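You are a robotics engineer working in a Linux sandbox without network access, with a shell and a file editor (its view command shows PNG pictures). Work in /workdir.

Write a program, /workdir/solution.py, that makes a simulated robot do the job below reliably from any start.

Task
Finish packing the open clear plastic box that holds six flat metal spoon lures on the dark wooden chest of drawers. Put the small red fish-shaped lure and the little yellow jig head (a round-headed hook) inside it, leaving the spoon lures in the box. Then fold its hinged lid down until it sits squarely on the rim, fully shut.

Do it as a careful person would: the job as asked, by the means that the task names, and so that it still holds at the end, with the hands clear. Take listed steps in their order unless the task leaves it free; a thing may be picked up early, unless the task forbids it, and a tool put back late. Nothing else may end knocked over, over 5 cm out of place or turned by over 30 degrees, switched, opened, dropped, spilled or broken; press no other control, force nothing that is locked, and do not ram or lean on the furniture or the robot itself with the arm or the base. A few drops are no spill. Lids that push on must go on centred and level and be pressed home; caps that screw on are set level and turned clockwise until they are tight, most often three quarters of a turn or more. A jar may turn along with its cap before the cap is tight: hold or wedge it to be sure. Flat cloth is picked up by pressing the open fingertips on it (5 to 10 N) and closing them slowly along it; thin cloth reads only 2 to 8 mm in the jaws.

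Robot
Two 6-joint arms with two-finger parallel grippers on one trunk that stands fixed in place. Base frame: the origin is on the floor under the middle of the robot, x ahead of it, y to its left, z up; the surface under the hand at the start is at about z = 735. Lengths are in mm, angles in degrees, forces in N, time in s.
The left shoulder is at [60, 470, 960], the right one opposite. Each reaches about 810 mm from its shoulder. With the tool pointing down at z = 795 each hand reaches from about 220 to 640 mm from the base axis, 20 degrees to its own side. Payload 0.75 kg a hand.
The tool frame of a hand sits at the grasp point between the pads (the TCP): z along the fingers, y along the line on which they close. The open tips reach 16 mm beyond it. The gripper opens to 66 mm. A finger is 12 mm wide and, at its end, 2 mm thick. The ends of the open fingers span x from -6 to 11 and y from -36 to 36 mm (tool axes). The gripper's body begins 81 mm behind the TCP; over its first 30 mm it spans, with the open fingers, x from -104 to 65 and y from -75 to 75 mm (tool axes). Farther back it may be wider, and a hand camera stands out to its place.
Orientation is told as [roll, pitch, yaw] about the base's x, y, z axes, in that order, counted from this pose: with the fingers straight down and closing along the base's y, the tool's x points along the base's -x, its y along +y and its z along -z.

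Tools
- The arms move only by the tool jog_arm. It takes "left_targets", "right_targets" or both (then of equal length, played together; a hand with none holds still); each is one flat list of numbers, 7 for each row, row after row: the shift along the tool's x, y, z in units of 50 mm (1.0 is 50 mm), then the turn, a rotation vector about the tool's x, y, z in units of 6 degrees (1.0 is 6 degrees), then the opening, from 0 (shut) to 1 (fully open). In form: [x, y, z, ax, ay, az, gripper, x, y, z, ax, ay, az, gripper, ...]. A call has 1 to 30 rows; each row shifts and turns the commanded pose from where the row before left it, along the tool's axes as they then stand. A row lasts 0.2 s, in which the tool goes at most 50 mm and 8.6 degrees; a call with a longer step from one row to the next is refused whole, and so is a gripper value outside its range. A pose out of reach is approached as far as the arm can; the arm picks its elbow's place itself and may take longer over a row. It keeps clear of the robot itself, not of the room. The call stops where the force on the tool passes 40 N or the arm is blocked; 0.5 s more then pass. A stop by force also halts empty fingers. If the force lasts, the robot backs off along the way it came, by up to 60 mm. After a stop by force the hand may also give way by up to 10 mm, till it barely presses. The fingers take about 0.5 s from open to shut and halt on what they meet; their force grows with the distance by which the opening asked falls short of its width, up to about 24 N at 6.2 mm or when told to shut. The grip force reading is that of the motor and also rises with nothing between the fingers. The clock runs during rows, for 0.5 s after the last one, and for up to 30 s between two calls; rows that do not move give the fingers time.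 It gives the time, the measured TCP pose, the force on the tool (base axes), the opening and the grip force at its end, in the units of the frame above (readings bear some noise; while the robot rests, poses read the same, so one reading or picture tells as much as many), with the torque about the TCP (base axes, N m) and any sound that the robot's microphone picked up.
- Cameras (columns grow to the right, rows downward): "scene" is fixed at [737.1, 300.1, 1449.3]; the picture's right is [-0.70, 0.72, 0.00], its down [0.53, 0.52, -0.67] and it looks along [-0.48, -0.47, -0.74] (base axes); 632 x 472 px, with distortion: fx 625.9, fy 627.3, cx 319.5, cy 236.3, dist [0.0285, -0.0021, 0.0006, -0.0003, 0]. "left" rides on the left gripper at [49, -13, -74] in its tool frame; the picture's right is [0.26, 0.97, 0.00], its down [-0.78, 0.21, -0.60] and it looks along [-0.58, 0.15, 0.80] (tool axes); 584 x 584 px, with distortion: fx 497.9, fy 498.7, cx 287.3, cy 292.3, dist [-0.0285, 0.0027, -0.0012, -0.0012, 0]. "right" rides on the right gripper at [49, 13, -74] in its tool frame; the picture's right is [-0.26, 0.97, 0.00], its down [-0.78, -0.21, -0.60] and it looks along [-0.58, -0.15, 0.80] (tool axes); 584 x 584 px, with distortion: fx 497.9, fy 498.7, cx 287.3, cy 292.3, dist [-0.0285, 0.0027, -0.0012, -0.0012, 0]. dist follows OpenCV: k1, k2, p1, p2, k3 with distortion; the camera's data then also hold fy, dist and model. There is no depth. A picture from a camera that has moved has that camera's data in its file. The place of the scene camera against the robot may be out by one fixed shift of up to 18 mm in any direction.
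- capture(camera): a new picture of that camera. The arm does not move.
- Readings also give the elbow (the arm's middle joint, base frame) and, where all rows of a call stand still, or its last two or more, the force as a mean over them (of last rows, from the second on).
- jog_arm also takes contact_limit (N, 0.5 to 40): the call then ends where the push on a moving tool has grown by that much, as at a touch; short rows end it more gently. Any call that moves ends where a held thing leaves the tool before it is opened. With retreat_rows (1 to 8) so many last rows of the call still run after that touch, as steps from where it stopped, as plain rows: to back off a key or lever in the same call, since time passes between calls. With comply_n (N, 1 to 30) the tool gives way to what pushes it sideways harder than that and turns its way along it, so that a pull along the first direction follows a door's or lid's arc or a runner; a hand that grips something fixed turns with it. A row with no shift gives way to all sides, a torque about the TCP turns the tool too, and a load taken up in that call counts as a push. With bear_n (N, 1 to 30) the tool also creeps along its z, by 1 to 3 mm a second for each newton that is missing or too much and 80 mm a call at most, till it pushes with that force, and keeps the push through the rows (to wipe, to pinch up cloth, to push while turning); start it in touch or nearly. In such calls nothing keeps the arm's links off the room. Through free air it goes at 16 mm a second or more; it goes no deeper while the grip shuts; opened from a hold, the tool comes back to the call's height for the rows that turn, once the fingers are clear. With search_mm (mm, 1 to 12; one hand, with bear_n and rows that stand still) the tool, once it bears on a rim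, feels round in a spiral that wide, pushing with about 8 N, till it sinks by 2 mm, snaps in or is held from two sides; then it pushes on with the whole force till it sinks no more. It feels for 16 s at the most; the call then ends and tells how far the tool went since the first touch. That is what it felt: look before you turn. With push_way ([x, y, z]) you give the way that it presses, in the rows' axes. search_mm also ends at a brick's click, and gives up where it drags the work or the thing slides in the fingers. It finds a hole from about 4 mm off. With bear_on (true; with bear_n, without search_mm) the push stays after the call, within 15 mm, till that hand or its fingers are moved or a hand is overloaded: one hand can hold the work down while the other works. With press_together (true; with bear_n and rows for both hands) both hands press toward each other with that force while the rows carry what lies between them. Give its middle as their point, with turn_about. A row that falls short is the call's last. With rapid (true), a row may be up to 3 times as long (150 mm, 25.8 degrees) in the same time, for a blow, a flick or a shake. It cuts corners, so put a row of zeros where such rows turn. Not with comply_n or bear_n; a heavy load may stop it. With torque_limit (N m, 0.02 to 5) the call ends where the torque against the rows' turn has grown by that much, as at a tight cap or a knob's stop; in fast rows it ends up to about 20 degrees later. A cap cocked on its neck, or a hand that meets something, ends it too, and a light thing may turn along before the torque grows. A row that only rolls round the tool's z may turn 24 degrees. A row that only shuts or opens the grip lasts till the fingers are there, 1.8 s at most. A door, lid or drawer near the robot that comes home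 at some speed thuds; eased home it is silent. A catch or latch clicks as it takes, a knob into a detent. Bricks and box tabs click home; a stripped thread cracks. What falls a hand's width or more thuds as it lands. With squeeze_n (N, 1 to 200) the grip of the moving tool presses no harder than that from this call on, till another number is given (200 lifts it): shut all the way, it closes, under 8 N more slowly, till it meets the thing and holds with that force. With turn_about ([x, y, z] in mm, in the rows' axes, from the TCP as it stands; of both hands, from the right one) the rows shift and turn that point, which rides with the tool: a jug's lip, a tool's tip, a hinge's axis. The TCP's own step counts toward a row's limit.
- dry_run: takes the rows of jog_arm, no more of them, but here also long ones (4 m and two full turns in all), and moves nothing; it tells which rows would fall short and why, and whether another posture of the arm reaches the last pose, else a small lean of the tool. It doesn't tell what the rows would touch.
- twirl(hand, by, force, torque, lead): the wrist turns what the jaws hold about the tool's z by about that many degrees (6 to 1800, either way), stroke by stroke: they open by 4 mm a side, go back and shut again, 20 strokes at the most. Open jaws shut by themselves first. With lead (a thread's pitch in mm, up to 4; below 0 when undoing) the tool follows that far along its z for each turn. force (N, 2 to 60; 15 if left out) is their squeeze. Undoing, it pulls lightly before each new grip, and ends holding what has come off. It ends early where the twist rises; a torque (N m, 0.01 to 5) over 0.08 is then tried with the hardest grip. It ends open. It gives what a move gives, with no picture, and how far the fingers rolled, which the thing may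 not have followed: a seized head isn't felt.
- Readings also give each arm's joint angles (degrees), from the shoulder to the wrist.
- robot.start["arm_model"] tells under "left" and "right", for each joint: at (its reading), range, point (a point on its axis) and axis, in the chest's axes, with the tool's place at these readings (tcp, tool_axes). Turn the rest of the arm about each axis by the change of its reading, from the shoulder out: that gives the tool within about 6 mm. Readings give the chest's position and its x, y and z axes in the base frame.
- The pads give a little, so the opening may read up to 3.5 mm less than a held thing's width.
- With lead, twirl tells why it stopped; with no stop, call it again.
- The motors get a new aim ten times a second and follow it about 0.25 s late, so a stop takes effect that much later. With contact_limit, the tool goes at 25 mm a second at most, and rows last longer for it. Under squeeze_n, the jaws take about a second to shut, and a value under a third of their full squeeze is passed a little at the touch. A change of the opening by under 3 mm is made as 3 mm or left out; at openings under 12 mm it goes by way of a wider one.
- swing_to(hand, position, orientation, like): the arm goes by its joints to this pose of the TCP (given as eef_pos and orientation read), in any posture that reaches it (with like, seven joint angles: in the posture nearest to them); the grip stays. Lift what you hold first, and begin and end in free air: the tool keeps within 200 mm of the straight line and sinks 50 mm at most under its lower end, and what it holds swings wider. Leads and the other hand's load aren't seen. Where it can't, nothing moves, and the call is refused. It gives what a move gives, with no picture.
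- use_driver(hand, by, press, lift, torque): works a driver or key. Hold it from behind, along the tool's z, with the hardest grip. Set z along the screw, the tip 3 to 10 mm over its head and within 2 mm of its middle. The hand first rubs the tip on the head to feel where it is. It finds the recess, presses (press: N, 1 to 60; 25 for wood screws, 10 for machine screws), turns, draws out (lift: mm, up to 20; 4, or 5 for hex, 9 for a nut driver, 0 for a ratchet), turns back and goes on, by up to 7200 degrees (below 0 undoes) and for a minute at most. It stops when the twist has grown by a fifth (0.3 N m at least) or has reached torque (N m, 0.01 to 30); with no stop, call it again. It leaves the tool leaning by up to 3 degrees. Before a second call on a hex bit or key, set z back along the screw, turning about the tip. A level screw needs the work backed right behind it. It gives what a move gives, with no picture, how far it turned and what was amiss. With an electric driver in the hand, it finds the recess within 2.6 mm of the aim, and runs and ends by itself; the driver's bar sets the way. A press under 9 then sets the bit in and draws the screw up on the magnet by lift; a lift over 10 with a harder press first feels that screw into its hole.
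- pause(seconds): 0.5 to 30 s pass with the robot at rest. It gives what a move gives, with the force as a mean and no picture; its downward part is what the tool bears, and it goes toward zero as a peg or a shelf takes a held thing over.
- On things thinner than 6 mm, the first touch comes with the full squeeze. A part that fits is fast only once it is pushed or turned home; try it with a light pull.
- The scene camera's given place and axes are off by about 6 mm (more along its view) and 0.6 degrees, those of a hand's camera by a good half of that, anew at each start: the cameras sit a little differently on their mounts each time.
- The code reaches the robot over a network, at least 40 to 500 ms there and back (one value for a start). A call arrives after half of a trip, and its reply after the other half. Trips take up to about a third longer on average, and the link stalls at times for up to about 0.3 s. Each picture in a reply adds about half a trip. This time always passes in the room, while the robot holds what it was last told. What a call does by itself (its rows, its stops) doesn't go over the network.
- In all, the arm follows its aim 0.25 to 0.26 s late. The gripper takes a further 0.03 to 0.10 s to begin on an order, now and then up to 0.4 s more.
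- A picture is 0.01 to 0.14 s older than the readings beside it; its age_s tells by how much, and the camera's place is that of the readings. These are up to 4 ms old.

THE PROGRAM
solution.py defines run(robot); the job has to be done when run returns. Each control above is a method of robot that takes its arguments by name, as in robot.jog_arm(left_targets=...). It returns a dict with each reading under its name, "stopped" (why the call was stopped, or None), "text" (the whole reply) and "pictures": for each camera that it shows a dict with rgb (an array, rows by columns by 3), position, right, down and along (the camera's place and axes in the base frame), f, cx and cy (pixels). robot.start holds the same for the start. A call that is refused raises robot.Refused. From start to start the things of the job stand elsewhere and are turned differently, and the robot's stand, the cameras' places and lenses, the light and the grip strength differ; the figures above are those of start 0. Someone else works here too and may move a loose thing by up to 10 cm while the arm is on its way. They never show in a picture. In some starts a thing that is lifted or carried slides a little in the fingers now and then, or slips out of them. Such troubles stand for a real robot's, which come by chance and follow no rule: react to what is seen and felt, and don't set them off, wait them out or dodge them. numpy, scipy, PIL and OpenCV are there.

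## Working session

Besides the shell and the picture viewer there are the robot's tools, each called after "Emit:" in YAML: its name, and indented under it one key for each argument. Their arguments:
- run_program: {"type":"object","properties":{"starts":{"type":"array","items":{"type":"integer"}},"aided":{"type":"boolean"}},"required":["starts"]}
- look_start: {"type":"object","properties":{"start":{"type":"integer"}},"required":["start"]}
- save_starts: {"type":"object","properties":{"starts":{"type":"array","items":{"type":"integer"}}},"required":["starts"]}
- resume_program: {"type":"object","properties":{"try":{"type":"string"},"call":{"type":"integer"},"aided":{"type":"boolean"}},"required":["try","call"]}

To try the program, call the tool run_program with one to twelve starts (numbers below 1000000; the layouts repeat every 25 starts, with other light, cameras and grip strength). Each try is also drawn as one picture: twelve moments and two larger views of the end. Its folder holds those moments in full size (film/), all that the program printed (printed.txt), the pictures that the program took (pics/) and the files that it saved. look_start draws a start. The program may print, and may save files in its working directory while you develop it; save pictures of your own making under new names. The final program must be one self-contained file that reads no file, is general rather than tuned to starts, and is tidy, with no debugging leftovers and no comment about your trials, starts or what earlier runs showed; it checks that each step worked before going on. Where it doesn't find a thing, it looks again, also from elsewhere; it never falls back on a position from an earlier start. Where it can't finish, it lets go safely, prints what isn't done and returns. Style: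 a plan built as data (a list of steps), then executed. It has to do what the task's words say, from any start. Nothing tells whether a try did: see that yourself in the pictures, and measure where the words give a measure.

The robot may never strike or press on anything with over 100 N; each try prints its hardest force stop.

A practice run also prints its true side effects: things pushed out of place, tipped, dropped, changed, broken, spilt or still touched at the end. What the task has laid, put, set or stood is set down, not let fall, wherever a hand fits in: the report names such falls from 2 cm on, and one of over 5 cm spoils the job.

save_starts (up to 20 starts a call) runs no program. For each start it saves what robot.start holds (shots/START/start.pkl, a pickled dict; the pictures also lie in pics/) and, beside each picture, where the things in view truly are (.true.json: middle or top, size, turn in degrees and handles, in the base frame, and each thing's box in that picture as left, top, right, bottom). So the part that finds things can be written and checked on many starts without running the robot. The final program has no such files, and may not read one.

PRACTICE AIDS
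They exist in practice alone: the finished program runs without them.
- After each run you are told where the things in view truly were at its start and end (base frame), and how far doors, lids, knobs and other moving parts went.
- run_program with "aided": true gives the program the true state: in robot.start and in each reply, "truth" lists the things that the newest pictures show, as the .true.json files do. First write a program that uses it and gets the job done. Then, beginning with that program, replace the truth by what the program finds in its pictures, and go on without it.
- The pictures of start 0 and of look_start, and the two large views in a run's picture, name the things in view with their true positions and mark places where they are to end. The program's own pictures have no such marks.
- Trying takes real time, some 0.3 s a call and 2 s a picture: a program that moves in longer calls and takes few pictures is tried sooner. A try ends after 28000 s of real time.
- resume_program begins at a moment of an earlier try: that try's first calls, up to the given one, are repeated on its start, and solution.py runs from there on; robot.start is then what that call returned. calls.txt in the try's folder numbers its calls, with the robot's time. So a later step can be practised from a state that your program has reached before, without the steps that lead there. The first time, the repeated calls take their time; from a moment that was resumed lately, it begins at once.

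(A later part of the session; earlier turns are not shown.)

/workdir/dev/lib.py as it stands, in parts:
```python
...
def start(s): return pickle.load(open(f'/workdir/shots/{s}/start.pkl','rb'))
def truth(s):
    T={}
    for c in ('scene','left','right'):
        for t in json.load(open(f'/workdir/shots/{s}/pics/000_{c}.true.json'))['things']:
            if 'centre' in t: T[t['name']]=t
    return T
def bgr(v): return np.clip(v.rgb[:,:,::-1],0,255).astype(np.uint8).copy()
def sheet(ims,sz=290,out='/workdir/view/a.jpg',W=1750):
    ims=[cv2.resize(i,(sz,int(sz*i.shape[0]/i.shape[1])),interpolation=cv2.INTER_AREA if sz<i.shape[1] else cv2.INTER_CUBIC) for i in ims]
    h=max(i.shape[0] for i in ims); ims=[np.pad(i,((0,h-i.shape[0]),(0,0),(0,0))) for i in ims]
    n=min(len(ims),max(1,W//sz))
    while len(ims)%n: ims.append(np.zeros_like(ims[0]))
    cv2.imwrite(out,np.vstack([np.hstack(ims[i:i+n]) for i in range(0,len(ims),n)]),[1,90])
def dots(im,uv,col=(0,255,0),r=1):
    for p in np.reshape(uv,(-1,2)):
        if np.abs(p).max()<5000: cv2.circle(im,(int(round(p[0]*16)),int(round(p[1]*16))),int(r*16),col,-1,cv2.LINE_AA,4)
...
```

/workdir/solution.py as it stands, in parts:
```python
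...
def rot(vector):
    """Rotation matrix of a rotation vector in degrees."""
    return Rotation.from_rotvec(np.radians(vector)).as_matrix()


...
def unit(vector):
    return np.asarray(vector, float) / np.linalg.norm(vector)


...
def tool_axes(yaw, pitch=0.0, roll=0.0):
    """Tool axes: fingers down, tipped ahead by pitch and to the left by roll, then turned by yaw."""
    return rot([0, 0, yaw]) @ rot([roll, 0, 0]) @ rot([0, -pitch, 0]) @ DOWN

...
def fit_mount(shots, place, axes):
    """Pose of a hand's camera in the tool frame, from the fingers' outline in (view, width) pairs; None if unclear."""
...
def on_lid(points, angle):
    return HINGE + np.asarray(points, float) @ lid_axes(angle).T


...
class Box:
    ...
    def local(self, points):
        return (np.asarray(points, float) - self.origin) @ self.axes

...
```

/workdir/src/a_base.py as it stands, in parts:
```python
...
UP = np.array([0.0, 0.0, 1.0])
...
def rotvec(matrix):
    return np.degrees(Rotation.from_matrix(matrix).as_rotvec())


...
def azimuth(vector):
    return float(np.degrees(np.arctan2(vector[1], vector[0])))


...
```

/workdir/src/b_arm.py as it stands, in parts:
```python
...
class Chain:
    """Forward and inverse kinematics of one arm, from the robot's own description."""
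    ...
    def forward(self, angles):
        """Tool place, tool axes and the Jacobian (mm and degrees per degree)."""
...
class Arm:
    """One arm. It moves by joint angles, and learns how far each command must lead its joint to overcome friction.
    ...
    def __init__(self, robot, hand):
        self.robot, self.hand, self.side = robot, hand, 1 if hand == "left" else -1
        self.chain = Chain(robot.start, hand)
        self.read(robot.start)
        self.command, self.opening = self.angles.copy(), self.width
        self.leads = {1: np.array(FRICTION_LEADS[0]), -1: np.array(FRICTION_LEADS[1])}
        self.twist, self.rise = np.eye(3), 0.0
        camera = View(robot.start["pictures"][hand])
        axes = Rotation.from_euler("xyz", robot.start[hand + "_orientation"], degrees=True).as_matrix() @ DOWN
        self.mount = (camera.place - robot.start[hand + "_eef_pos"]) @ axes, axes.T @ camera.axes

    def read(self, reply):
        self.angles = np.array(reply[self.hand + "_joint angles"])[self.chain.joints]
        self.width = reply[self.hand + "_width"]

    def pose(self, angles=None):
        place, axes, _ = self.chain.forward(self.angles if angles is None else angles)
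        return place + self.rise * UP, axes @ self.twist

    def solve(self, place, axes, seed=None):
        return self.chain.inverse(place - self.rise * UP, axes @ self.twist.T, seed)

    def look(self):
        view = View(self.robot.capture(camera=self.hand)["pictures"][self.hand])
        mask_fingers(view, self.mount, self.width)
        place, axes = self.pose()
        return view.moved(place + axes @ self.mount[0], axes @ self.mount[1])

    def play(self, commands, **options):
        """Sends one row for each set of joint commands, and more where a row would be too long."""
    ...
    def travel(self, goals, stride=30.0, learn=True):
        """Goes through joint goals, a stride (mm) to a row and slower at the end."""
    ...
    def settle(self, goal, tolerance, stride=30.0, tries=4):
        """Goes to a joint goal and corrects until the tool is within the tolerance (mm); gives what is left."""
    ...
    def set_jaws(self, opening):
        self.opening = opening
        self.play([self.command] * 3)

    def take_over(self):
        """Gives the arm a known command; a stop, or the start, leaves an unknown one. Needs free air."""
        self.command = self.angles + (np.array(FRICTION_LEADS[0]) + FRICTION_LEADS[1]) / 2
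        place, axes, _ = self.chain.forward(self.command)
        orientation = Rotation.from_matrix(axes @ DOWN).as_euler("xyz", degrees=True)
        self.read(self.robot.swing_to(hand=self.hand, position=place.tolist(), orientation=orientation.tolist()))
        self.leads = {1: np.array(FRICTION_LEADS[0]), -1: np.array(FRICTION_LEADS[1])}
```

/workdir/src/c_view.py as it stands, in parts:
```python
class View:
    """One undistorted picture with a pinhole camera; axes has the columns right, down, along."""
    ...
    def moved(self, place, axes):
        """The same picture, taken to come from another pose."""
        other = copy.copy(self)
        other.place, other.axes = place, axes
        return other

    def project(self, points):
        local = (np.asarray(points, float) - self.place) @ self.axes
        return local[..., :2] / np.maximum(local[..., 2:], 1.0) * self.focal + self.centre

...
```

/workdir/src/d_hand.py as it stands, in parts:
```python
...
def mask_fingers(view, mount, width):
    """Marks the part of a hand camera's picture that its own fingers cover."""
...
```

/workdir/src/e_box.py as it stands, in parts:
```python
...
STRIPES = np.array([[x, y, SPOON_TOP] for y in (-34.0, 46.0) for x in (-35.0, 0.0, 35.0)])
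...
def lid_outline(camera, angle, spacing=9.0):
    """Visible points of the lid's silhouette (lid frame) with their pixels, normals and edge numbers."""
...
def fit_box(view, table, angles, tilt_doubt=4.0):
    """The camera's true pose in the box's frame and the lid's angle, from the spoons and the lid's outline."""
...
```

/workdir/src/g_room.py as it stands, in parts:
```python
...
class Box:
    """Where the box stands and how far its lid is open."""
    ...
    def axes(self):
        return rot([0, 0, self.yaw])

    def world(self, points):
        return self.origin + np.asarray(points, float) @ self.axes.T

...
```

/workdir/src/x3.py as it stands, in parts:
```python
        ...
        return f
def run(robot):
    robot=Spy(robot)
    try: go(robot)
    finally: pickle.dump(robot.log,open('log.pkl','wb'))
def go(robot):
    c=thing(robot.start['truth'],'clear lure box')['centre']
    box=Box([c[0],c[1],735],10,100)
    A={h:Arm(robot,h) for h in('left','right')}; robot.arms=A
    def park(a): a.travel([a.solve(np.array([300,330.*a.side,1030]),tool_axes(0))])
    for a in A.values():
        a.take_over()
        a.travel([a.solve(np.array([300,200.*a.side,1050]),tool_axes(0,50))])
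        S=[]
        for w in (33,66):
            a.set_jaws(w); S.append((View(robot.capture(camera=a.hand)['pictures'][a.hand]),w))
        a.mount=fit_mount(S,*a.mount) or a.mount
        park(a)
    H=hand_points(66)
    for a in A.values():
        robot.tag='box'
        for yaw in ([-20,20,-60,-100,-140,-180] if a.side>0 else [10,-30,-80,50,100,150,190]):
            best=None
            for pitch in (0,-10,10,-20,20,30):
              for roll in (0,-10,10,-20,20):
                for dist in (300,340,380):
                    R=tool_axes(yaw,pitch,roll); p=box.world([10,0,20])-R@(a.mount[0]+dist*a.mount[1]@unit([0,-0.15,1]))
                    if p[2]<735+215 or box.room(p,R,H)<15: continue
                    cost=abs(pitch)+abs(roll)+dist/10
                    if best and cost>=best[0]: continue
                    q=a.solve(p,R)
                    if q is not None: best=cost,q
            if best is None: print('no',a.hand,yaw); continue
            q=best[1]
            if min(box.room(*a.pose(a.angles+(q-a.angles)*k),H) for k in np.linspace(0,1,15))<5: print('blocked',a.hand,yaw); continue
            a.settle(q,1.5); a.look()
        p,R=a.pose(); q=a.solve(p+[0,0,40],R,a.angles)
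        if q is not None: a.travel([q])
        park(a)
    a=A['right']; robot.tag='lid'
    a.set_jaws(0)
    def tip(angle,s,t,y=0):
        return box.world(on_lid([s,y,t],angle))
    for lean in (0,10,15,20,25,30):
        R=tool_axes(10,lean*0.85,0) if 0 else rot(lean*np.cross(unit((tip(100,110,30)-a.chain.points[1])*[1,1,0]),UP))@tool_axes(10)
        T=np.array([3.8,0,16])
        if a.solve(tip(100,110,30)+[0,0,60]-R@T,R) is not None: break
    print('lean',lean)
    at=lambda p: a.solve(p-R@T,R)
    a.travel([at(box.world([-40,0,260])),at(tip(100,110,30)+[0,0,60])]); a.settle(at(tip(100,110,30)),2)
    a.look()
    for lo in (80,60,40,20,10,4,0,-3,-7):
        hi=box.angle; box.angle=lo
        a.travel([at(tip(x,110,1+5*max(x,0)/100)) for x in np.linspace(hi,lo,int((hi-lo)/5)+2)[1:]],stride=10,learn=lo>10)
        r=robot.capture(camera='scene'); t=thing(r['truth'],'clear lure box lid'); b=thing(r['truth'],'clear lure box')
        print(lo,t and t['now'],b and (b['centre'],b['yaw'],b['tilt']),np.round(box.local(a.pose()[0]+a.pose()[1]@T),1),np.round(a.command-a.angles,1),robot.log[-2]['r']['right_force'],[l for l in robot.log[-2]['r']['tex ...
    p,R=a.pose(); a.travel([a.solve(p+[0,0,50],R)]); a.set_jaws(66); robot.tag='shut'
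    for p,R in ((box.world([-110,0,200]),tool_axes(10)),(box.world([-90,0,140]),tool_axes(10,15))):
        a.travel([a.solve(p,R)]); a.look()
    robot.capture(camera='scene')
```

Emit:
run_program:
  starts: [0,3,4]
  aided: true

```text
start 0: the program crashed; ended at 108 s after 67 calls; force stops 0; side effects: none; picture: runs/006_start0/film.png
truly, at the start (base frame, mm): red crankbait middle [444.0, 38.0, 744.0], turned -15.0 degrees; clear lure box top [485.0, -90.0, 738.0], turned -80.0 degrees; yellow jig head middle [414.0, -236.0, 744.0], turned -132.0 degrees; clear lure box lid middle [561.0, -77.0, 853.0], turned to 100.0 degrees (shut 0.0, open 110.0); line counter middle [480.0, -270.0, 754.0], turned 20.0 degrees; gold spoon lure middle [458.0, -136.0, 741.0], turned -80.0 degrees; silver spoon lure middle [443.0, -57.0, 741.0], turned -79.0 degrees; clear lure box middle [485.0, -90.0, 760.0], turned -80.0 degrees; gold spoon lure middle [492.0, -129.0, 741.0], turned -77.0 degrees; fishing magazine middle [470.0, -305.0, 737.0], turned -3.0 degrees; silver spoon lure middle [478.0, -50.0, 741.0], turned -81.0 degrees; gold spoon lure middle [526.0, -123.0, 741.0], turned -81.0 degrees; silver spoon lure middle [513.0, -44.0, 741.0], turned -83.0 degrees; lip balm middle [523.0, -344.0, 747.0], turned -114.0 degrees; split shot tin lid middle [610.0, 65.0, 761.0], turned 0.0 degrees; split shot tin middle [610.0, 65.0, 750.0], turned 0.0 degrees
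truly, at the end (base frame, mm): red crankbait middle [444.0, 38.0, 744.0], turned -15.0 degrees; clear lure box top [485.0, -90.0, 738.0], turned -80.0 degrees; yellow jig head middle [414.0, -236.0, 744.0], turned -132.0 degrees; clear lure box lid middle [561.0, -77.0, 853.0], turned to 100.0 degrees (shut 0.0, open 110.0); line counter middle [480.0, -270.0, 754.0], turned 20.0 degrees; fishing magazine middle [470.0, -305.0, 737.0], turned -3.0 degrees; yellow cap middle [451.0, -512.0, 774.0], turned -62.0 degrees; lip balm middle [523.0, -344.0, 747.0], turned -114.0 degrees; gold spoon lure middle [458.0, -136.0, 741.0], turned -80.0 degrees; gold spoon lure middle [492.0, -129.0, 741.0], turned -77.0 degrees; clear lure box middle [485.0, -90.0, 760.0], turned -80.0 degrees; gold spoon lure middle [526.0, -123.0, 741.0], turned -81.0 degrees; silver spoon lure middle [443.0, -57.0, 741.0], turned -79.0 degrees; silver spoon lure middle [478.0, -50.0, 741.0], turned -81.0 degrees
truly, parts that move: clear lure box lid turns from 0 (shut) to 110 (open) degrees: 100 at the start, 100 to 100 on the way, 100 at the end; camping lantern power button slides from 0 (shut) to 3 (open) mm: -0 at the start, -0 to -0 on the way, -0 at the end
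no left 20
lean 30
Traceback (most recent call last):
  File "solution.py", line 665, in run
    try: go(robot)
         ~~^^^^^^^
  File "solution.py", line 711, in go
    a.travel([at(box.world([-40,0,260])),at(tip(100,110,30)+[0,0,60])]); a.settle(at(tip(100,110,30)),2)
    ~~~~~~~~^^^^^^^^^^^^^^^^^^^^^^^^^^^^^^^^^^^^^^^^^^^^^^^^^^^^^^^^^^^
  File "solution.py", line 156, in travel
    moving = np.abs(goal - here) > 0.07
                    ~~~~~^~~~~~
TypeError: unsupported operand type(s) for -: 'NoneType' and 'float'

start 3: the program crashed; ended at 2 s after 2 calls; force stops 0; side effects: none; picture: runs/006_start3/film.png
truly, at the start (base frame, mm): red crankbait middle [404.0, 53.0, 744.0], turned 5.0 degrees; clear lure box top [385.0, -90.0, 738.0], turned -80.0 degrees; yellow jig head middle [313.0, -278.0, 744.0], turned -123.0 degrees; clear lure box lid middle [461.0, -77.0, 853.0], turned to 100.0 degrees (shut 0.0, open 110.0); silver spoon lure middle [343.0, -57.0, 741.0], turned -79.0 degrees; silver spoon lure middle [378.0, -50.0, 741.0], turned -81.0 degrees; clear lure box middle [385.0, -90.0, 760.0], turned -80.0 degrees; silver spoon lure middle [413.0, -44.0, 741.0], turned -83.0 degrees; split shot tin lid middle [510.0, 65.0, 761.0], turned 0.0 degrees; gold spoon lure middle [358.0, -136.0, 741.0], turned -80.0 degrees; split shot tin middle [510.0, 65.0, 750.0], turned 0.0 degrees; gold spoon lure middle [392.0, -129.0, 741.0], turned -77.0 degrees; camping lantern power button middle [561.0, 23.0, 791.0], slid to -0.0 (shut 0.0, open 3.0); gold spoon lure middle [426.0, -123.0, 741.0], turned -81.0 degrees; camping lantern middle [600.0, 45.0, 836.0], turned -60.0 degrees; line counter middle [380.0, -270.0,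 754.0], turned 20.0 degrees
truly, at the end (base frame, mm): red crankbait middle [404.0, 53.0, 744.0], turned 5.0 degrees; clear lure box top [385.0, -90.0, 738.0], turned -80.0 degrees; yellow jig head middle [313.0, -278.0, 744.0], turned -123.0 degrees; clear lure box lid middle [461.0, -77.0, 853.0], turned to 100.0 degrees (shut 0.0, open 110.0); silver spoon lure middle [343.0, -57.0, 741.0], turned -79.0 degrees; silver spoon lure middle [378.0, -50.0, 741.0], turned -81.0 degrees; clear lure box middle [385.0, -90.0, 760.0], turned -80.0 degrees; silver spoon lure middle [413.0, -44.0, 741.0], turned -83.0 degrees; split shot tin lid middle [510.0, 65.0, 761.0], turned 0.0 degrees; gold spoon lure middle [358.0, -136.0, 741.0], turned -80.0 degrees; split shot tin middle [510.0, 65.0, 750.0], turned 0.0 degrees; gold spoon lure middle [392.0, -129.0, 741.0], turned -77.0 degrees; camping lantern power button middle [561.0, 23.0, 791.0], slid to -0.0 (shut 0.0, open 3.0); gold spoon lure middle [426.0, -123.0, 741.0], turned -81.0 degrees; camping lantern middle [600.0, 45.0, 836.0], turned -60.0 degrees; line counter middle [380.0, -270.0, 754.0], turned 20.0 degrees
truly, parts that move: clear lure box lid turns from 0 (shut) to 110 (open) degrees: 100 at the start, 100 to 100 on the way, 100 at the end; camping lantern power button slides from 0 (shut) to 3 (open) mm: -0 at the start, -0 to -0 on the way, -0 at the end
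Traceback (most recent call last):
  File "solution.py", line 665, in run
    try: go(robot)
         ~~^^^^^^^
  File "solution.py", line 674, in go
    a.travel([a.solve(np.array([300,200.*a.side,1050]),tool_axes(0,50))])
    ~~~~~~~~^^^^^^^^^^^^^^^^^^^^^^^^^^^^^^^^^^^^^^^^^^^^^^^^^^^^^^^^^^^^^
  File "solution.py", line 168, in travel
    self.play(commands + commands[-1:])
    ~~~~~~~~~^^^^^^^^^^^^^^^^^^^^^^^^^^
  File "solution.py", line 146, in play
    reply = self.robot.jog_arm(**{self.hand + "_targets": np.ravel(rows[first:first + 30]).tolist()}, **options)
  File "solution.py", line 660, in f
    r=getattr(s._r,n)(**k)
Refused: 1.0015151515151515 is not a number from 0 to 1

start 4: the program crashed; ended at 114 s after 81 calls; force stops 0; side effects: lure box lid is still touched; picture: runs/006_start4/film.png
truly, at the start (base frame, mm): red crankbait middle [505.0, 84.0, 744.0], turned 32.0 degrees; clear lure box top [485.0, -90.0, 738.0], turned -80.0 degrees; yellow jig head middle [404.0, -283.0, 744.0], turned 112.0 degrees; clear lure box lid middle [561.0, -77.0, 853.0], turned to 100.0 degrees (shut 0.0, open 110.0); line counter middle [480.0, -270.0, 754.0], turned 20.0 degrees; fishing magazine middle [470.0, -305.0, 737.0], turned -3.0 degrees; gold spoon lure middle [458.0, -136.0, 741.0], turned -80.0 degrees; lip balm middle [523.0, -344.0, 747.0], turned -114.0 degrees; gold spoon lure middle [492.0, -129.0, 741.0], turned -77.0 degrees; silver spoon lure middle [443.0, -57.0, 741.0], turned -79.0 degrees; clear lure box middle [485.0, -90.0, 760.0], turned -80.0 degrees; gold spoon lure middle [526.0, -123.0, 741.0], turned -81.0 degrees; silver spoon lure middle [478.0, -50.0, 741.0], turned -81.0 degrees; silver spoon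 lure middle [513.0, -44.0, 741.0], turned -83.0 degrees; yellow cap middle [451.0, -512.0, 774.0], turned -62.0 degrees; split shot tin lid middle [610.0, 65.0, 761.0], turned 0.0 degrees
truly, at the end (base frame, mm): red crankbait middle [505.0, 84.0, 744.0], turned 32.0 degrees; clear lure box top [485.0, -90.0, 738.0], turned -80.0 degrees; yellow jig head middle [404.0, -283.0, 744.0], turned 112.0 degrees; clear lure box lid middle [483.0, -90.0, 791.0], turned to 2.6 degrees (shut 0.0, open 110.0); clear lure box middle [485.0, -90.0, 760.0], turned -80.0 degrees; silver spoon lure middle [443.0, -57.0, 741.0], turned -79.0 degrees; gold spoon lure middle [458.0, -136.0, 741.0], turned -80.0 degrees; silver spoon lure middle [478.0, -50.0, 741.0], turned -81.0 degrees; gold spoon lure middle [492.0, -129.0, 741.0], turned -77.0 degrees; silver spoon lure middle [513.0, -44.0, 741.0], turned -83.0 degrees; gold spoon lure middle [526.0, -123.0, 741.0], turned -81.0 degrees; line counter middle [480.0, -270.0, 754.0], turned 20.0 degrees; fishing magazine middle [470.0, -305.0, 737.0], turned -3.0 degrees; split shot tin lid middle [610.0, 65.0, 761.0], turned 0.0 degrees; split shot tin middle [610.0, 65.0, 750.0], turned 0.0 degrees; camping lantern power button middle [661.0, 23.0, 791.0], slid to -0.0 (shut 0.0, open 3.0)
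truly, parts that move: clear lure box lid turns from 0 (shut) to 110 (open) degrees: 100 at the start, 2.6 to 100 on the way, 2.6 at the end; camping lantern power button slides from 0 (shut) to 3 (open) mm: -0 at the start, -0 to -0 on the way, -0 at the end; black spinning reel crank turns from 0 (shut) to 360 (open) degrees: 0.5 at the start, 0.5 to 0.5 on the way, 0.5 at the end
no left 20
lean 30
80 65.2 ([485.0, -90.0, 760.0], -80.0, 0) [ 48.7  -1.9 143.9] [ 0.1 -3.   0.6  0.2 -0.5 -0.2] [19.0, 14.5, -2.0] []
60 55.8 ([485.0, -90.0, 760.0], -80.0, 0) [ 12.9  -0.6 149.9] [ 0.1 -2.7  0.2 -0.1 -0.3  0. ] [16.0, 12.4, -2.0] []
40 15.4 ([485.0, -90.0, 760.0], -80.0, 0) [-17.9   0.2 126.5] [ 0.1 -2.4 -0.1 -0.  -0.1 -0.1] [13.6, 12.1, -2.9] []
20 2.6 ([485.0, -90.0, 760.0], -80.0, 0) [-36.5   0.2  90.5] [ 0.  -0.4  0.1  0.7 -0.1 -0.8] [3.5, 2.1, 6.0] []
10 2.6 ([485.0, -90.0, 760.0], -80.0, 0) [-43.   -0.9  72.8] [ 0.3 -0.4  0.3 -0.9 -0.5  1.1] [2.5, 2.0, 6.1] []
4 2.6 ([485.0, -90.0, 760.0], -80.0, 0) [-44.9  -0.3  62.3] [ 0.2 -0.2  0.3 -1.1 -0.6  1.3] [3.3, 1.2, 6.5] []
Traceback (most recent call last):
  File "solution.py", line 665, in run
    try: go(robot)
         ~~^^^^^^^
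  File "solution.py", line 715, in go
    a.travel([at(tip(x,110,1+5*max(x,0)/100)) for x in np.linspace(hi,lo,int((hi-lo)/5)+2)[1:]],stride=10,learn=lo>10)
    ~~~~~~~~^^^^^^^^^^^^^^^^^^^^^^^^^^^^^^^^^^^^^^^^^^^^^^^^^^^^^^^^^^^^^^^^^^^^^^^^^^^^^^^^^^^^^^^^^^^^^^^^^^^^^^^^^^
  File "solution.py", line 156, in travel
    moving = np.abs(goal - here) > 0.07
                    ~~~~~^~~~~~
TypeError: unsupported operand type(s) for -: 'NoneType' and 'float'
```

View /workdir/runs/006_start4/film.png

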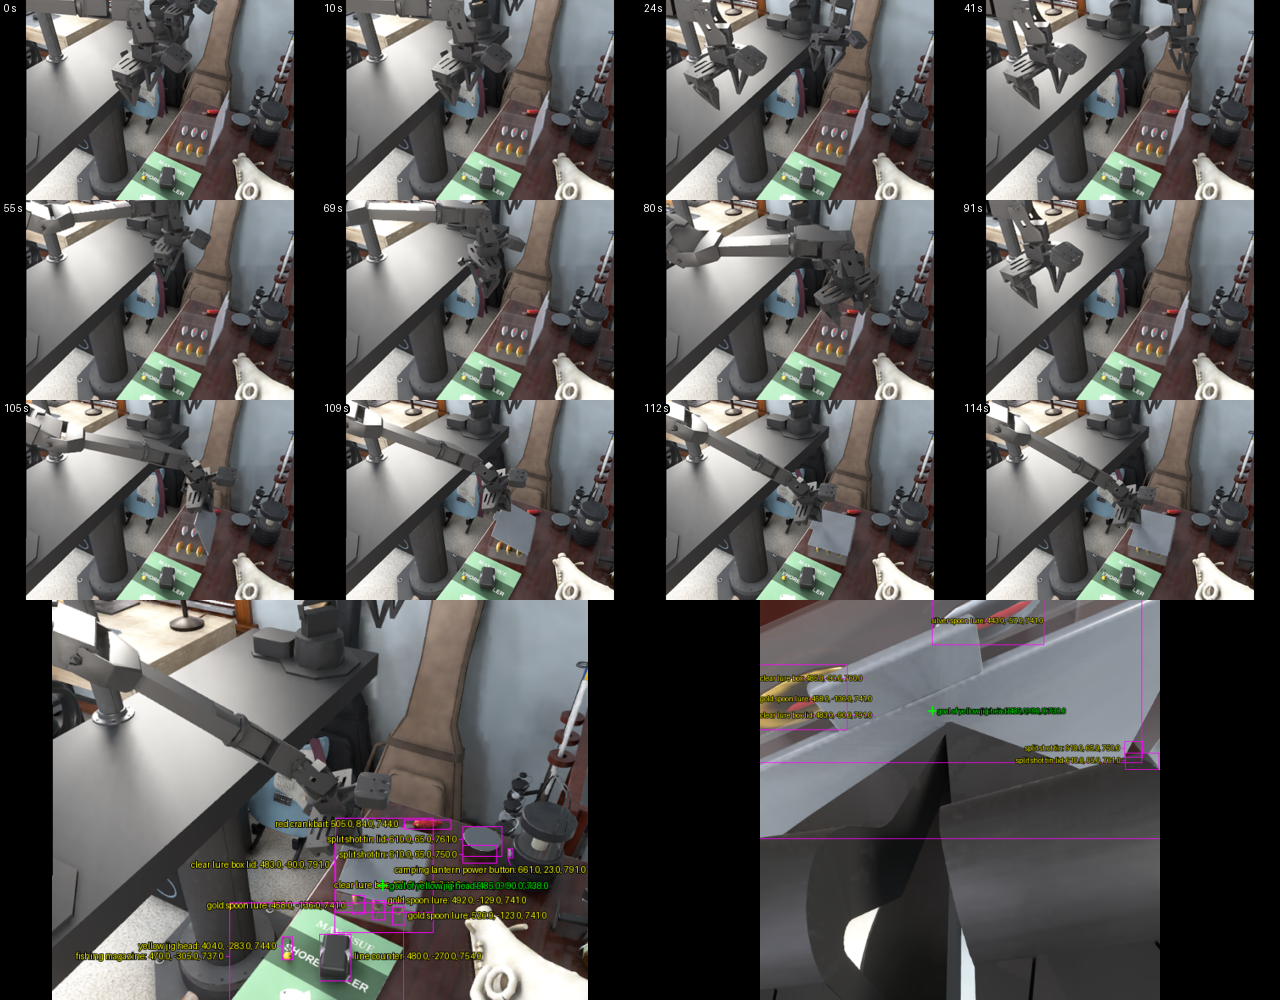

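```bash
cd /workdir; sed -i 's/self.command, self.opening = self.angles.copy(), self.width/self.command, self.opening = self.angles.copy(), FULL_WIDTH/' src/b_arm.py; cat >> dev/lib.py <<'E'
def load(run): return pickle.load(open(f'/workdir/runs/{run}/log.pkl','rb'))
def thing(truth,name):
    if truth is None: return None
    L=truth['things'] if isinstance(truth,dict) else truth
    L=[t for t in L if t['name']==name and 'centre' in t]
    return L[0] if L else None
def views(log,tags=None,raw=False):
    C={h:Chain(log[0]['r'],h) for h in('left','right')}
    for i,e in enumerate(log):
        if e['kind']!='capture' or (tags and e['tag'] not in tags): continue
        h=e['args']['camera']; v=View(e['r']['pictures'][h])
        if h=='scene': yield i,e,h,v,None,None; continue
        a=e['arms'][h]; p,R,_=C[h].forward(a['q'])
        if not raw: p,R=p+a['rise']*UP,R@a['twist']
        mask_fingers(v,a['mount'],a['width'])
        yield i,e,h,v.moved(p+R@a['mount'][0],R@a['mount'][1]),p,R
E
cat > dev/u6.py <<'E'
exec(open('/workdir/dev/lib.py').read())
ims=[]
for run in sys.argv[1:]:
    log=load(run); c=thing(log[0]['r']['truth'],'clear lure box')['centre']; box=Box([c[0],c[1],735],10,100)
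    for i,e,h,v,p,R in views(log,['box']):
        f=fit_box(v,735,np.arange(90,111,2.)); im=bgr(v); ims.append(im)
        if f is None: print(run,h,None); continue
        m=e['arms'][h]['mount']; cam=f['camera']; Rt=box.axes@cam.axes@m[1].T; pt=box.world(cam.place)-Rt@m[0]
        if f['angle']: dots(im,lid_outline(cam,f['angle'])[1])
        dots(im,cam.project(STRIPES),(255,255,0),2)
        print(run[9:],h,'yaw %4d'%azimuth(-R[:,0]),np.round(p),f['spoons'],'%.2f'%f['share'],f['angle'] and round(f['angle'],1),'dp',np.round(pt-p,1),'base',np.round(rotvec(Rt@R.T),1),'tool',np.round(rotvec(R.T@Rt),1))
sheet(ims,sz=250)
E
python dev/u6.py 006_start0 006_start4
```

```text
0 left yaw  -18 [363. -31. 963.] 6 0.93 98.7 dp [-3.2 -1.9  0.9] base [-1.  -0.4  2.9] tool [ 0.3 -1.2 -2.9]
0 left yaw  -59 [399.  22. 959.] 6 0.94 100.9 dp [2.1 0.3 3.9] base [-1.4  1.   2.8] tool [ 1.1 -0.7 -3. ]
0 left yaw -100 [410.  34. 958.] 6 1.00 100.3 dp [-0.3  0.4  2.2] base [-1.9  0.5  2.5] tool [ 0.2 -1.  -3. ]
0 left yaw -140 [507.  59. 956.] 6 0.85 100.7 dp [3.3 3.  3. ] base [-1.9  1.2  3. ] tool [-0.7 -1.  -3.6]
0 left yaw -172 [516.  23. 979.] 6 0.98 100.1 dp [0.9 3.2 4.4] base [-2.4  0.8  2.4] tool [-1.4  0.1 -3.2]
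0 right yaw   10 [380. -82. 977.] 6 0.97 100.3 dp [-2.1  1.1  4.2] base [ 2.1  1.2 -1.1] tool [-2.3  0.9  1.1]
0 right yaw  -29 [393. -44. 983.] 6 0.98 101.3 dp [-0.7  3.3  4.3] base [ 1.4  1.6 -1.3] tool [-0.4  1.8  1.7]
0 right yaw  -78 [469. -32. 959.] 6 1.00 100.2 dp [-0.  -0.5  5.3] base [ 2.1  1.3 -1. ] tool [0.6 2.1 1.5]
0 right yaw   49 [ 403. -158.  979.] 6 0.94 100.8 dp [-0.3  0.9  4.5] base [ 2.2  1.4 -1.2] tool [-2.5 -0.8  1.2]
0 right yaw  100 [ 489. -203.  978.] 6 0.91 99.8 dp [-0.9  1.9  4.1] base [ 2.2  0.8 -1. ] tool [-0.4 -2.3  1. ]
0 right yaw  150 [ 561. -199.  971.] 6 0.98 101.8 dp [3.7 4.5 1.7] base [ 1.8  1.6 -0.9] tool [ 0.7 -2.1  1.3]
0 right yaw -169 [ 521. -105.  964.] 6 0.99 99.2 dp [-3.1 -0.1  5.7] base [ 2.4  0.5 -0.9] tool [ 2.  -0.   1.7]
4 left yaw  -20 [406.  -6. 973.] 6 0.92 100.2 dp [-1.6 -3.8  1.7] base [-0.7 -1.9 -1.9] tool [-0.1 -1.3  2.4]
4 left yaw  -60 [392.  24. 958.] 6 0.96 100.7 dp [ 0.3 -2.3  2.6] base [-0.6 -1.  -2.5] tool [-0.1 -1.   2.6]
4 left yaw -100 [ 436.   54. 1005.] 6 0.96 101.0 dp [ 2.1 -3.2  4.4] base [ 0.  -0.4 -2.3] tool [-0.4 -0.3  2.3]
4 left yaw -139 [510.  65. 957.] 6 1.00 101.2 dp [ 1.8 -3.9  1.6] base [ 0.2 -0.7 -1.8] tool [-0.3 -0.   1.9]
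4 left yaw -172 [523.  28. 980.] 6 1.00 101.6 dp [ 2.6 -3.1 -0.8] base [ 0.1 -0.7 -2.1] tool [-0.7 -0.1  2.1]
4 right yaw    9 [382. -79. 983.] 6 0.94 100.5 dp [1.  5.  2.9] base [-0.2 -1.6 -2.6] tool [ 0.5 -1.5  2.6]
4 right yaw  -30 [396. -42. 984.] 6 0.99 100.7 dp [1.3 5.1 3.4] base [-0.  -1.1 -2.6] tool [-0.6 -1.4  2.4]
4 right yaw  -77 [474. -36. 961.] 6 1.00 100.4 dp [0.7 4.  2.3] base [ 0.  -1.1 -2.8] tool [-1.5 -0.6  2.5]
4 right yaw   50 [ 402. -152.  983.] 6 0.94 101.0 dp [1.1 0.2 3.5] base [ 0.6 -1.6 -2.2] tool [ 0.9 -1.5  2.2]
4 right yaw  100 [ 485. -200.  982.] 6 0.99 99.7 dp [-0.5  3.7  3.3] base [-0.8 -1.8 -2.7] tool [1.6 1.1 2.7]
4 right yaw  150 [ 555. -201.  974.] 6 1.00 100.5 dp [2.2 9.1 4.1] base [-2.  -0.7 -2.7] tool [-1.4  2.1  2.4]
4 right yaw -169 [ 519. -110.  965.] 6 1.00 101.2 dp [0.5 4.9 3.7] base [ 0.7 -1.3 -2.1] tool [-0.3  1.4  2.2]
```

```bash
cd /workdir; python - <<'E'
exec(open('/workdir/dev/lib.py').read())
log=load('006_start4')
keys=set()
for e in log: keys|=set(e['r'].keys())
print(keys)
for e in log:
    if e.get('tag')=='lid':
        t=thing(e['r'].get('truth'),'clear lure box lid')
        print(e['kind'],e['r'].get('clock'),t and t['now'],len(e['args'].get('right_targets',[]))//7,[l for l in e['r']['text'].split('\n') if not l.startswith(('left_','right_','chest','clock'))][:3])
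print()
for e in log:
    if e['kind'] in('jog_arm',) and e['tag']=='box':
        h='left' if 'left_targets' in e['args'] else 'right'
        q=np.array(e['r'][h+'_joint angles'])[[0,1,3,4,5,6]]
        print(h[0],len(e['args'][h+'_targets'])//7,e['r']['clock'],np.round(q-e['arms'][h]['q'],1),np.round(e['arms'][h]['cmd']-q,2))
E
```

```text
{'left_orientation', 'right_mean force', 'left_torque', 'left_width', 'chest axes', 'chest position', 'right_width', 'left_eef_pos', 'stopped', 'taken', 'left_joint angles', "right joints allow a turn about the tool's z of", 'text', 'left_mean force', 'pictures', "left joints allow a turn about the tool's z of", 'clock', 'left_grasp_force', 'truth', 'right_force', 'left_elbow', 'right_orientation', 'arm_model', 'right_torque', 'right_eef_pos', 'right_elbow', 'right_grasp_force', 'right_joint angles', 'left_force'}
jog_arm 92.9 100.0 3 ["right joints allow a turn about the tool's z of: [140.0, -200.0]"]
jog_arm 97.3 100.0 19 ["right joints allow a turn about the tool's z of: [140.0, -200.0]"]
jog_arm 99.1 93.9 6 ["right joints allow a turn about the tool's z of: [150.0, -200.0]"]
jog_arm 100.1 93.4 2 ["right joints allow a turn about the tool's z of: [150.0, -200.0]"]
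jog_arm 101.1 92.4 2 ["right joints allow a turn about the tool's z of: [140.0, -200.0]"]
jog_arm 102.1 93.4 2 ["right joints allow a turn about the tool's z of: [140.0, -200.0]"]
capture None 93.4 0 ['taken']
jog_arm 104.6 65.2 9 ["right joints allow a turn about the tool's z of: [140.0, -200.0]"]
capture None 65.2 0 ['taken']
jog_arm 106.8 55.8 7 ["right joints allow a turn about the tool's z of: [140.0, -210.0]"]
capture None 55.8 0 ['taken']
jog_arm 108.7 23.7 6 ["right joints allow a turn about the tool's z of: [130.0, -210.0]"]
capture None 15.4 0 ['taken']
jog_arm 110.6 2.6 6 ["right joints allow a turn about the tool's z of: [130.0, -220.0]"]
capture None 2.6 0 ['taken']
jog_arm 112.1 2.6 4 ["right joints allow a turn about the tool's z of: [130.0, -220.0]"]
capture None 2.6 0 ['taken']
jog_arm 113.5 2.6 3 ["right joints allow a turn about the tool's z of: [130.0, -220.0]"]
capture None 2.6 0 ['taken']

l 15 23.7 [ 18.2  61.7 -75.2  17.3   4.7  -1.3] [-0.09 -0.11 -1.14  0.51  0.34 -0.2 ]
l 4 25.1 [-0.6  0.1 -1.3  0.6  0.7 -0.1] [ 0.03 -2.07 -0.11  0.2  -0.27 -0.1 ]
l 2 26.1 [ 0.  -0.1  0.4 -0.5 -0.2  0.1] [ 0.13 -2.78  0.73 -0.31 -0.53  0.19]
l 2 27.1 [ 0.3 -0.4  1.1  0.  -0.6  0. ] [ 0.06 -3.09  0.26  0.39 -0.34  0.19]
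l 9 29.7 [  4.6 -11.4  21.4 -16.5 -11.3 -36.1] [ 0.14 -2.44 -0.64  0.04  0.33 -0.33]
l 2 30.7 [ 0.1  0.5  0.   0.7  0.2 -0.5] [ 0.13  0.04 -1.01  0.04  0.21  0.03]
l 2 31.7 [ 0.   0.5 -1.2 -0.3  0.7  0.5] [ 0.13 -0.32 -0.71 -0.   -0.01  0.06]
l 2 32.9 [ 0.  -0.1  0.   0.   0.  -0.2] [ 0.13 -2.7  -0.34 -0.    0.11  0.1 ]
l 9 35.4 [ -2.6   4.4 -16.7  -7.4  14.3 -42.7] [-0.06 -0.27 -1.11 -0.38  0.39 -0.3 ]
l 2 36.4 [ 0.   0.  -0.2 -0.5  0.3 -0.7] [-0.14 -0.27 -1.31 -0.26  0.49 -0.  ]
l 9 39.0 [ -9.4  -0.2  11.    9.7 -23.  -48.9] [-0.19 -2.68  0.09  0.24 -0.28 -0.15]
l 2 40.0 [ 0.   0.   0.2  0.  -0.4  0. ] [-0.19 -2.68  0.32  0.43 -0.27 -0.3 ]
l 2 41.0 [ 0.   0.   0.2  0.4  0.  -0.1] [-0.19 -2.68  0.35  0.23 -0.27 -0.35]
l 9 43.5 [  2.9   2.5  -6.8  -3.9  -4.2 -32.9] [ 0.14 -0.27 -1.18 -0.21 -0.13 -0.25]
l 27 49.7 [-13.8 -58.1  66.8   0.7  19.2 162.5] [ 0.06 -1.78  0.24 -0.05  0.14  0.46]
r 13 52.9 [ 20.3  47.7 -53.4   0.3   6.7  10.2] [ 0.25 -0.41 -0.72 -0.07  0.13  0.26]
r 4 54.3 [ 0.2 -0.1 -0.2 -0.8  0.  -0.2] [ 0.05 -2.21 -0.52 -0.15 -0.33 -0.28]
r 2 55.3 [-0.2 -0.4  0.   0.6 -0.3  0. ] [-0.21 -2.72  0.11  0.16 -0.25  0.38]
r 2 56.3 [-0.1 -0.7  0.4  0.   0.3  0.1] [-0.11 -2.53 -0.02  0.16 -0.09  0.4 ]
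r 9 58.8 [  1.1   0.5  -0.4   1.5 -10.1  41. ] [-0.07 -0.42 -0.72  0.15 -0.32 -0.02]
r 2 59.8 [-0.3  0.1 -0.2  0.  -0.1 -0.1] [-0.23 -0.52 -0.52  0.15 -0.29 -0.6 ]
r 10 62.6 [ -5.8  12.3 -17.    1.    0.8  42.7] [-0.16 -0.11 -1.11  0.02 -0.03  0.4 ]
r 21 67.6 [  -2.7  -22.3   32.6   -2.6    3.2 -131.7] [-0.04 -2.32  0.15 -0.16  0.04 -0.13]
r 2 68.6 [ 0.   0.3  0.6 -0.1  0.   0.7] [ 0.04 -0.2  -0.28 -0.06  0.04  0.17]
r 2 69.5 [ 0.1 -0.2 -0.7 -0.1  0.1 -0.2] [ 0.06 -2.21 -0.84  0.22 -0.06 -0.16]
r 2 70.6 [ 0.   0.   0.2  0.4  0.  -0.2] [ 0.06 -0.09 -0.22  0.01 -0.06  0.04]
r 10 73.4 [-10.2   8.5 -13.3  -0.4   5.1 -60. ] [-0.27 -0.51 -0.4   0.01 -0.17 -0.43]
r 2 74.3 [-0.3 -0.3  0.7  0.1 -0.7 -0.3] [-0.19 -2.32 -0.47  0.07  0.2  -0.4 ]
r 2 75.3 [ 0.  -0.1 -0.3  0.1  0.4 -0.2] [ 0.14 -2.34 -0.36 -0.03 -0.07 -0.2 ]
r 10 78.1 [ -5.8   7.9 -11.3   5.3  -4.3 -55.8] [-0.28 -0.3  -0.82  0.27 -0.11 -0.51]
r 2 79.1 [-0.2  0.5 -0.9  0.4 -0.3 -0.7] [-0.16 -0.59 -0.39  0.06 -0.11  0.08]
r 2 80.1 [ 0.1  0.  -0.2  0.   0.3  0.6] [ 0.15 -2.63  0.16 -0.2  -0.41  0.16]
r 9 82.6 [ 15.2  -2.6   8.  -16.5 -13.4 -22.2] [ 0.2  -2.87  0.4  -0.44 -0.61 -0.14]
r 2 83.6 [ 0.1 -0.1  0.2 -0.7 -0.4 -0.1] [ 0.1  -3.    0.43  0.02 -0.71 -0.26]
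r 5 85.3 [ 0.   0.2 -7.5  0.6  7.2 -1.7] [ 0.1  -0.59 -0.88 -0.11  0.37 -0.14]
r 27 91.3 [-11.5 -52.9  62.8  10.7   5.7 178. ] [-0.18 -1.28 -0.    0.12  0.32  0.09]
```

```bash
cd /workdir; python - <<'E'
s=open('src/x3.py').read()
head=s[:s.index('def go(robot):')]
open('src/spy.py','w').write(head[:head.index('def run(robot)')])
body='''def go(robot):
    c=thing(robot.start['truth'],'clear lure box')['centre']
    box=Box([c[0],c[1],735],10,100)
    A={h:Arm(robot,h) for h in('left','right')}; robot.arms=A
    def park(a): a.travel([a.solve(np.array([300,330.*a.side,1030]),tool_axes(0))])
    for a in A.values():
        a.take_over()
        a.travel([a.solve(np.array([300,200.*a.side,1050]),tool_axes(0,50))])
        S=[]
        for w in (33,66):
            a.set_jaws(w); S.append((View(robot.capture(camera=a.hand)['pictures'][a.hand]),w))
        a.mount=fit_mount(S,*a.mount) or a.mount
        park(a)
    if c[0]<400:
        a=A['left']; a.travel([a.solve(np.array([400,120.,900]),tool_axes(-30))]); a.travel([a.solve(np.array([400,120.,860]),tool_axes(-30))])
        for j,st in ((1,.25),(2,.15),(4,.12),(5,.12)):
            robot.tag='stair%d'%j
            for d in [1]*10+[-1]*16:
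                c_=a.command.copy(); c_[j]+=d*st; a.play([c_,c_])
        for n in (1,3,10):
            robot.tag='ramp%d'%n
            for d in (1,1,1,-1,-1,-1,1,-1):
                c0=a.command.copy(); D=d*np.array([1,3,2,1.5,1.5,1.5])*[1,1,1,1,1,1]
                a.play([c0+D*(k+1)/n for k in range(n)]+[c0+D])
        robot.tag='still'
        for k in range(4): a.play([a.command]*2)
        robot.tag=''; park(a)
    a=A['right']; robot.tag='box'
    a.settle(a.solve(box.world([-110,0,250]),tool_axes(10)),3); f=fit_box(a.look(),735,np.arange(90,111,2.))
    cam=f['camera']; Rt=box.axes@cam.axes@a.mount[1].T; pt=box.world(cam.place)-Rt@a.mount[0]; p,R=a.pose()
    a.twist=Rt@R.T; a.rise=pt[2]-p[2]; box.origin[:2]-=(pt-p)[:2]
    robot.tag='lid'
    a.set_jaws(0)
    T=np.array([3.8,0,16])
    def at(p):
        for lean in range(0,50,3):
            R=rot(lean*np.cross(unit((p-a.chain.points[1])*[1,1,0]),UP))@tool_axes(10)
            q=a.solve(p-R@T,R)
            if q is not None: return q
    def tip(angle,s,t,y=0): return box.world(on_lid([s,y,t],angle))
    def report(k):
        r=robot.capture(camera='scene'); t=thing(r['truth'],'clear lure box lid'); b=thing(r['truth'],'clear lure box'); l=robot.log[-2]['r']
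        print(k,t and t['now'],b and (b['centre'],b['yaw']),np.round(box.local(a.pose()[0]+a.pose()[1]@T),1),np.round(a.command-a.angles,1),l['right_force'],[x for x in l['text'].split('\\n') if not x.startswith(('left_','right','chest','clock'))])
    a.travel([at(box.world([-40,-40,260])),at(box.world([110,-40,220])),at(tip(100,120,30,-40))])
    hi=100
    for lo in (60,30,10,4):
        a.travel([at(tip(x,120-10*(100-x)/100,1+5*x/100,-40*min(1,x/60))) for x in np.linspace(hi,lo,int((hi-lo)/5)+2)[1:]],stride=10); hi=lo
        report(lo)
    robot.tag='press'
    for z in (57,54,51,48,45,42,39,36):
        q=at(box.world([-48,0,z]))
        try: a.play([q+a.command-a.angles if z==57 else q+lead]*3)
        except Trouble as e: print(e); break
        if z==57: lead=a.command-q
        report(z)
        if thing(robot.log[-1]['r']['truth'],'clear lure box lid')['now']<0.3: 
            if z<50: break
    p,R=a.pose(); a.travel([at(p+[0,0,70])],learn=False); a.set_jaws(66); robot.tag='shut'; report('up')
    for p,R in ((box.world([-110,0,200]),tool_axes(10)),(box.world([-90,0,140]),tool_axes(10,15))):
        a.travel([a.solve(p,R)]); a.look()
'''
open('src/x4.py','w').write(head+body)
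s=open('src/b_arm.py').read()
s=s.replace("axes @ self.twist\n","self.twist @ axes\n").replace("axes @ self.twist.T, seed","self.twist.T @ axes, seed")
open('src/b_arm.py','w').write(s)
E
mv src/spy.py dev/spy.py; cat src/[a-w]_*.py src/x4.py > solution.py; grep -n twist src/b_arm.py
```

```text
71:        self.twist, self.rise = np.eye(3), 0.0
82:        return place + self.rise * UP, self.twist @ axes
85:        return self.chain.inverse(place - self.rise * UP, self.twist.T @ axes, seed)
```

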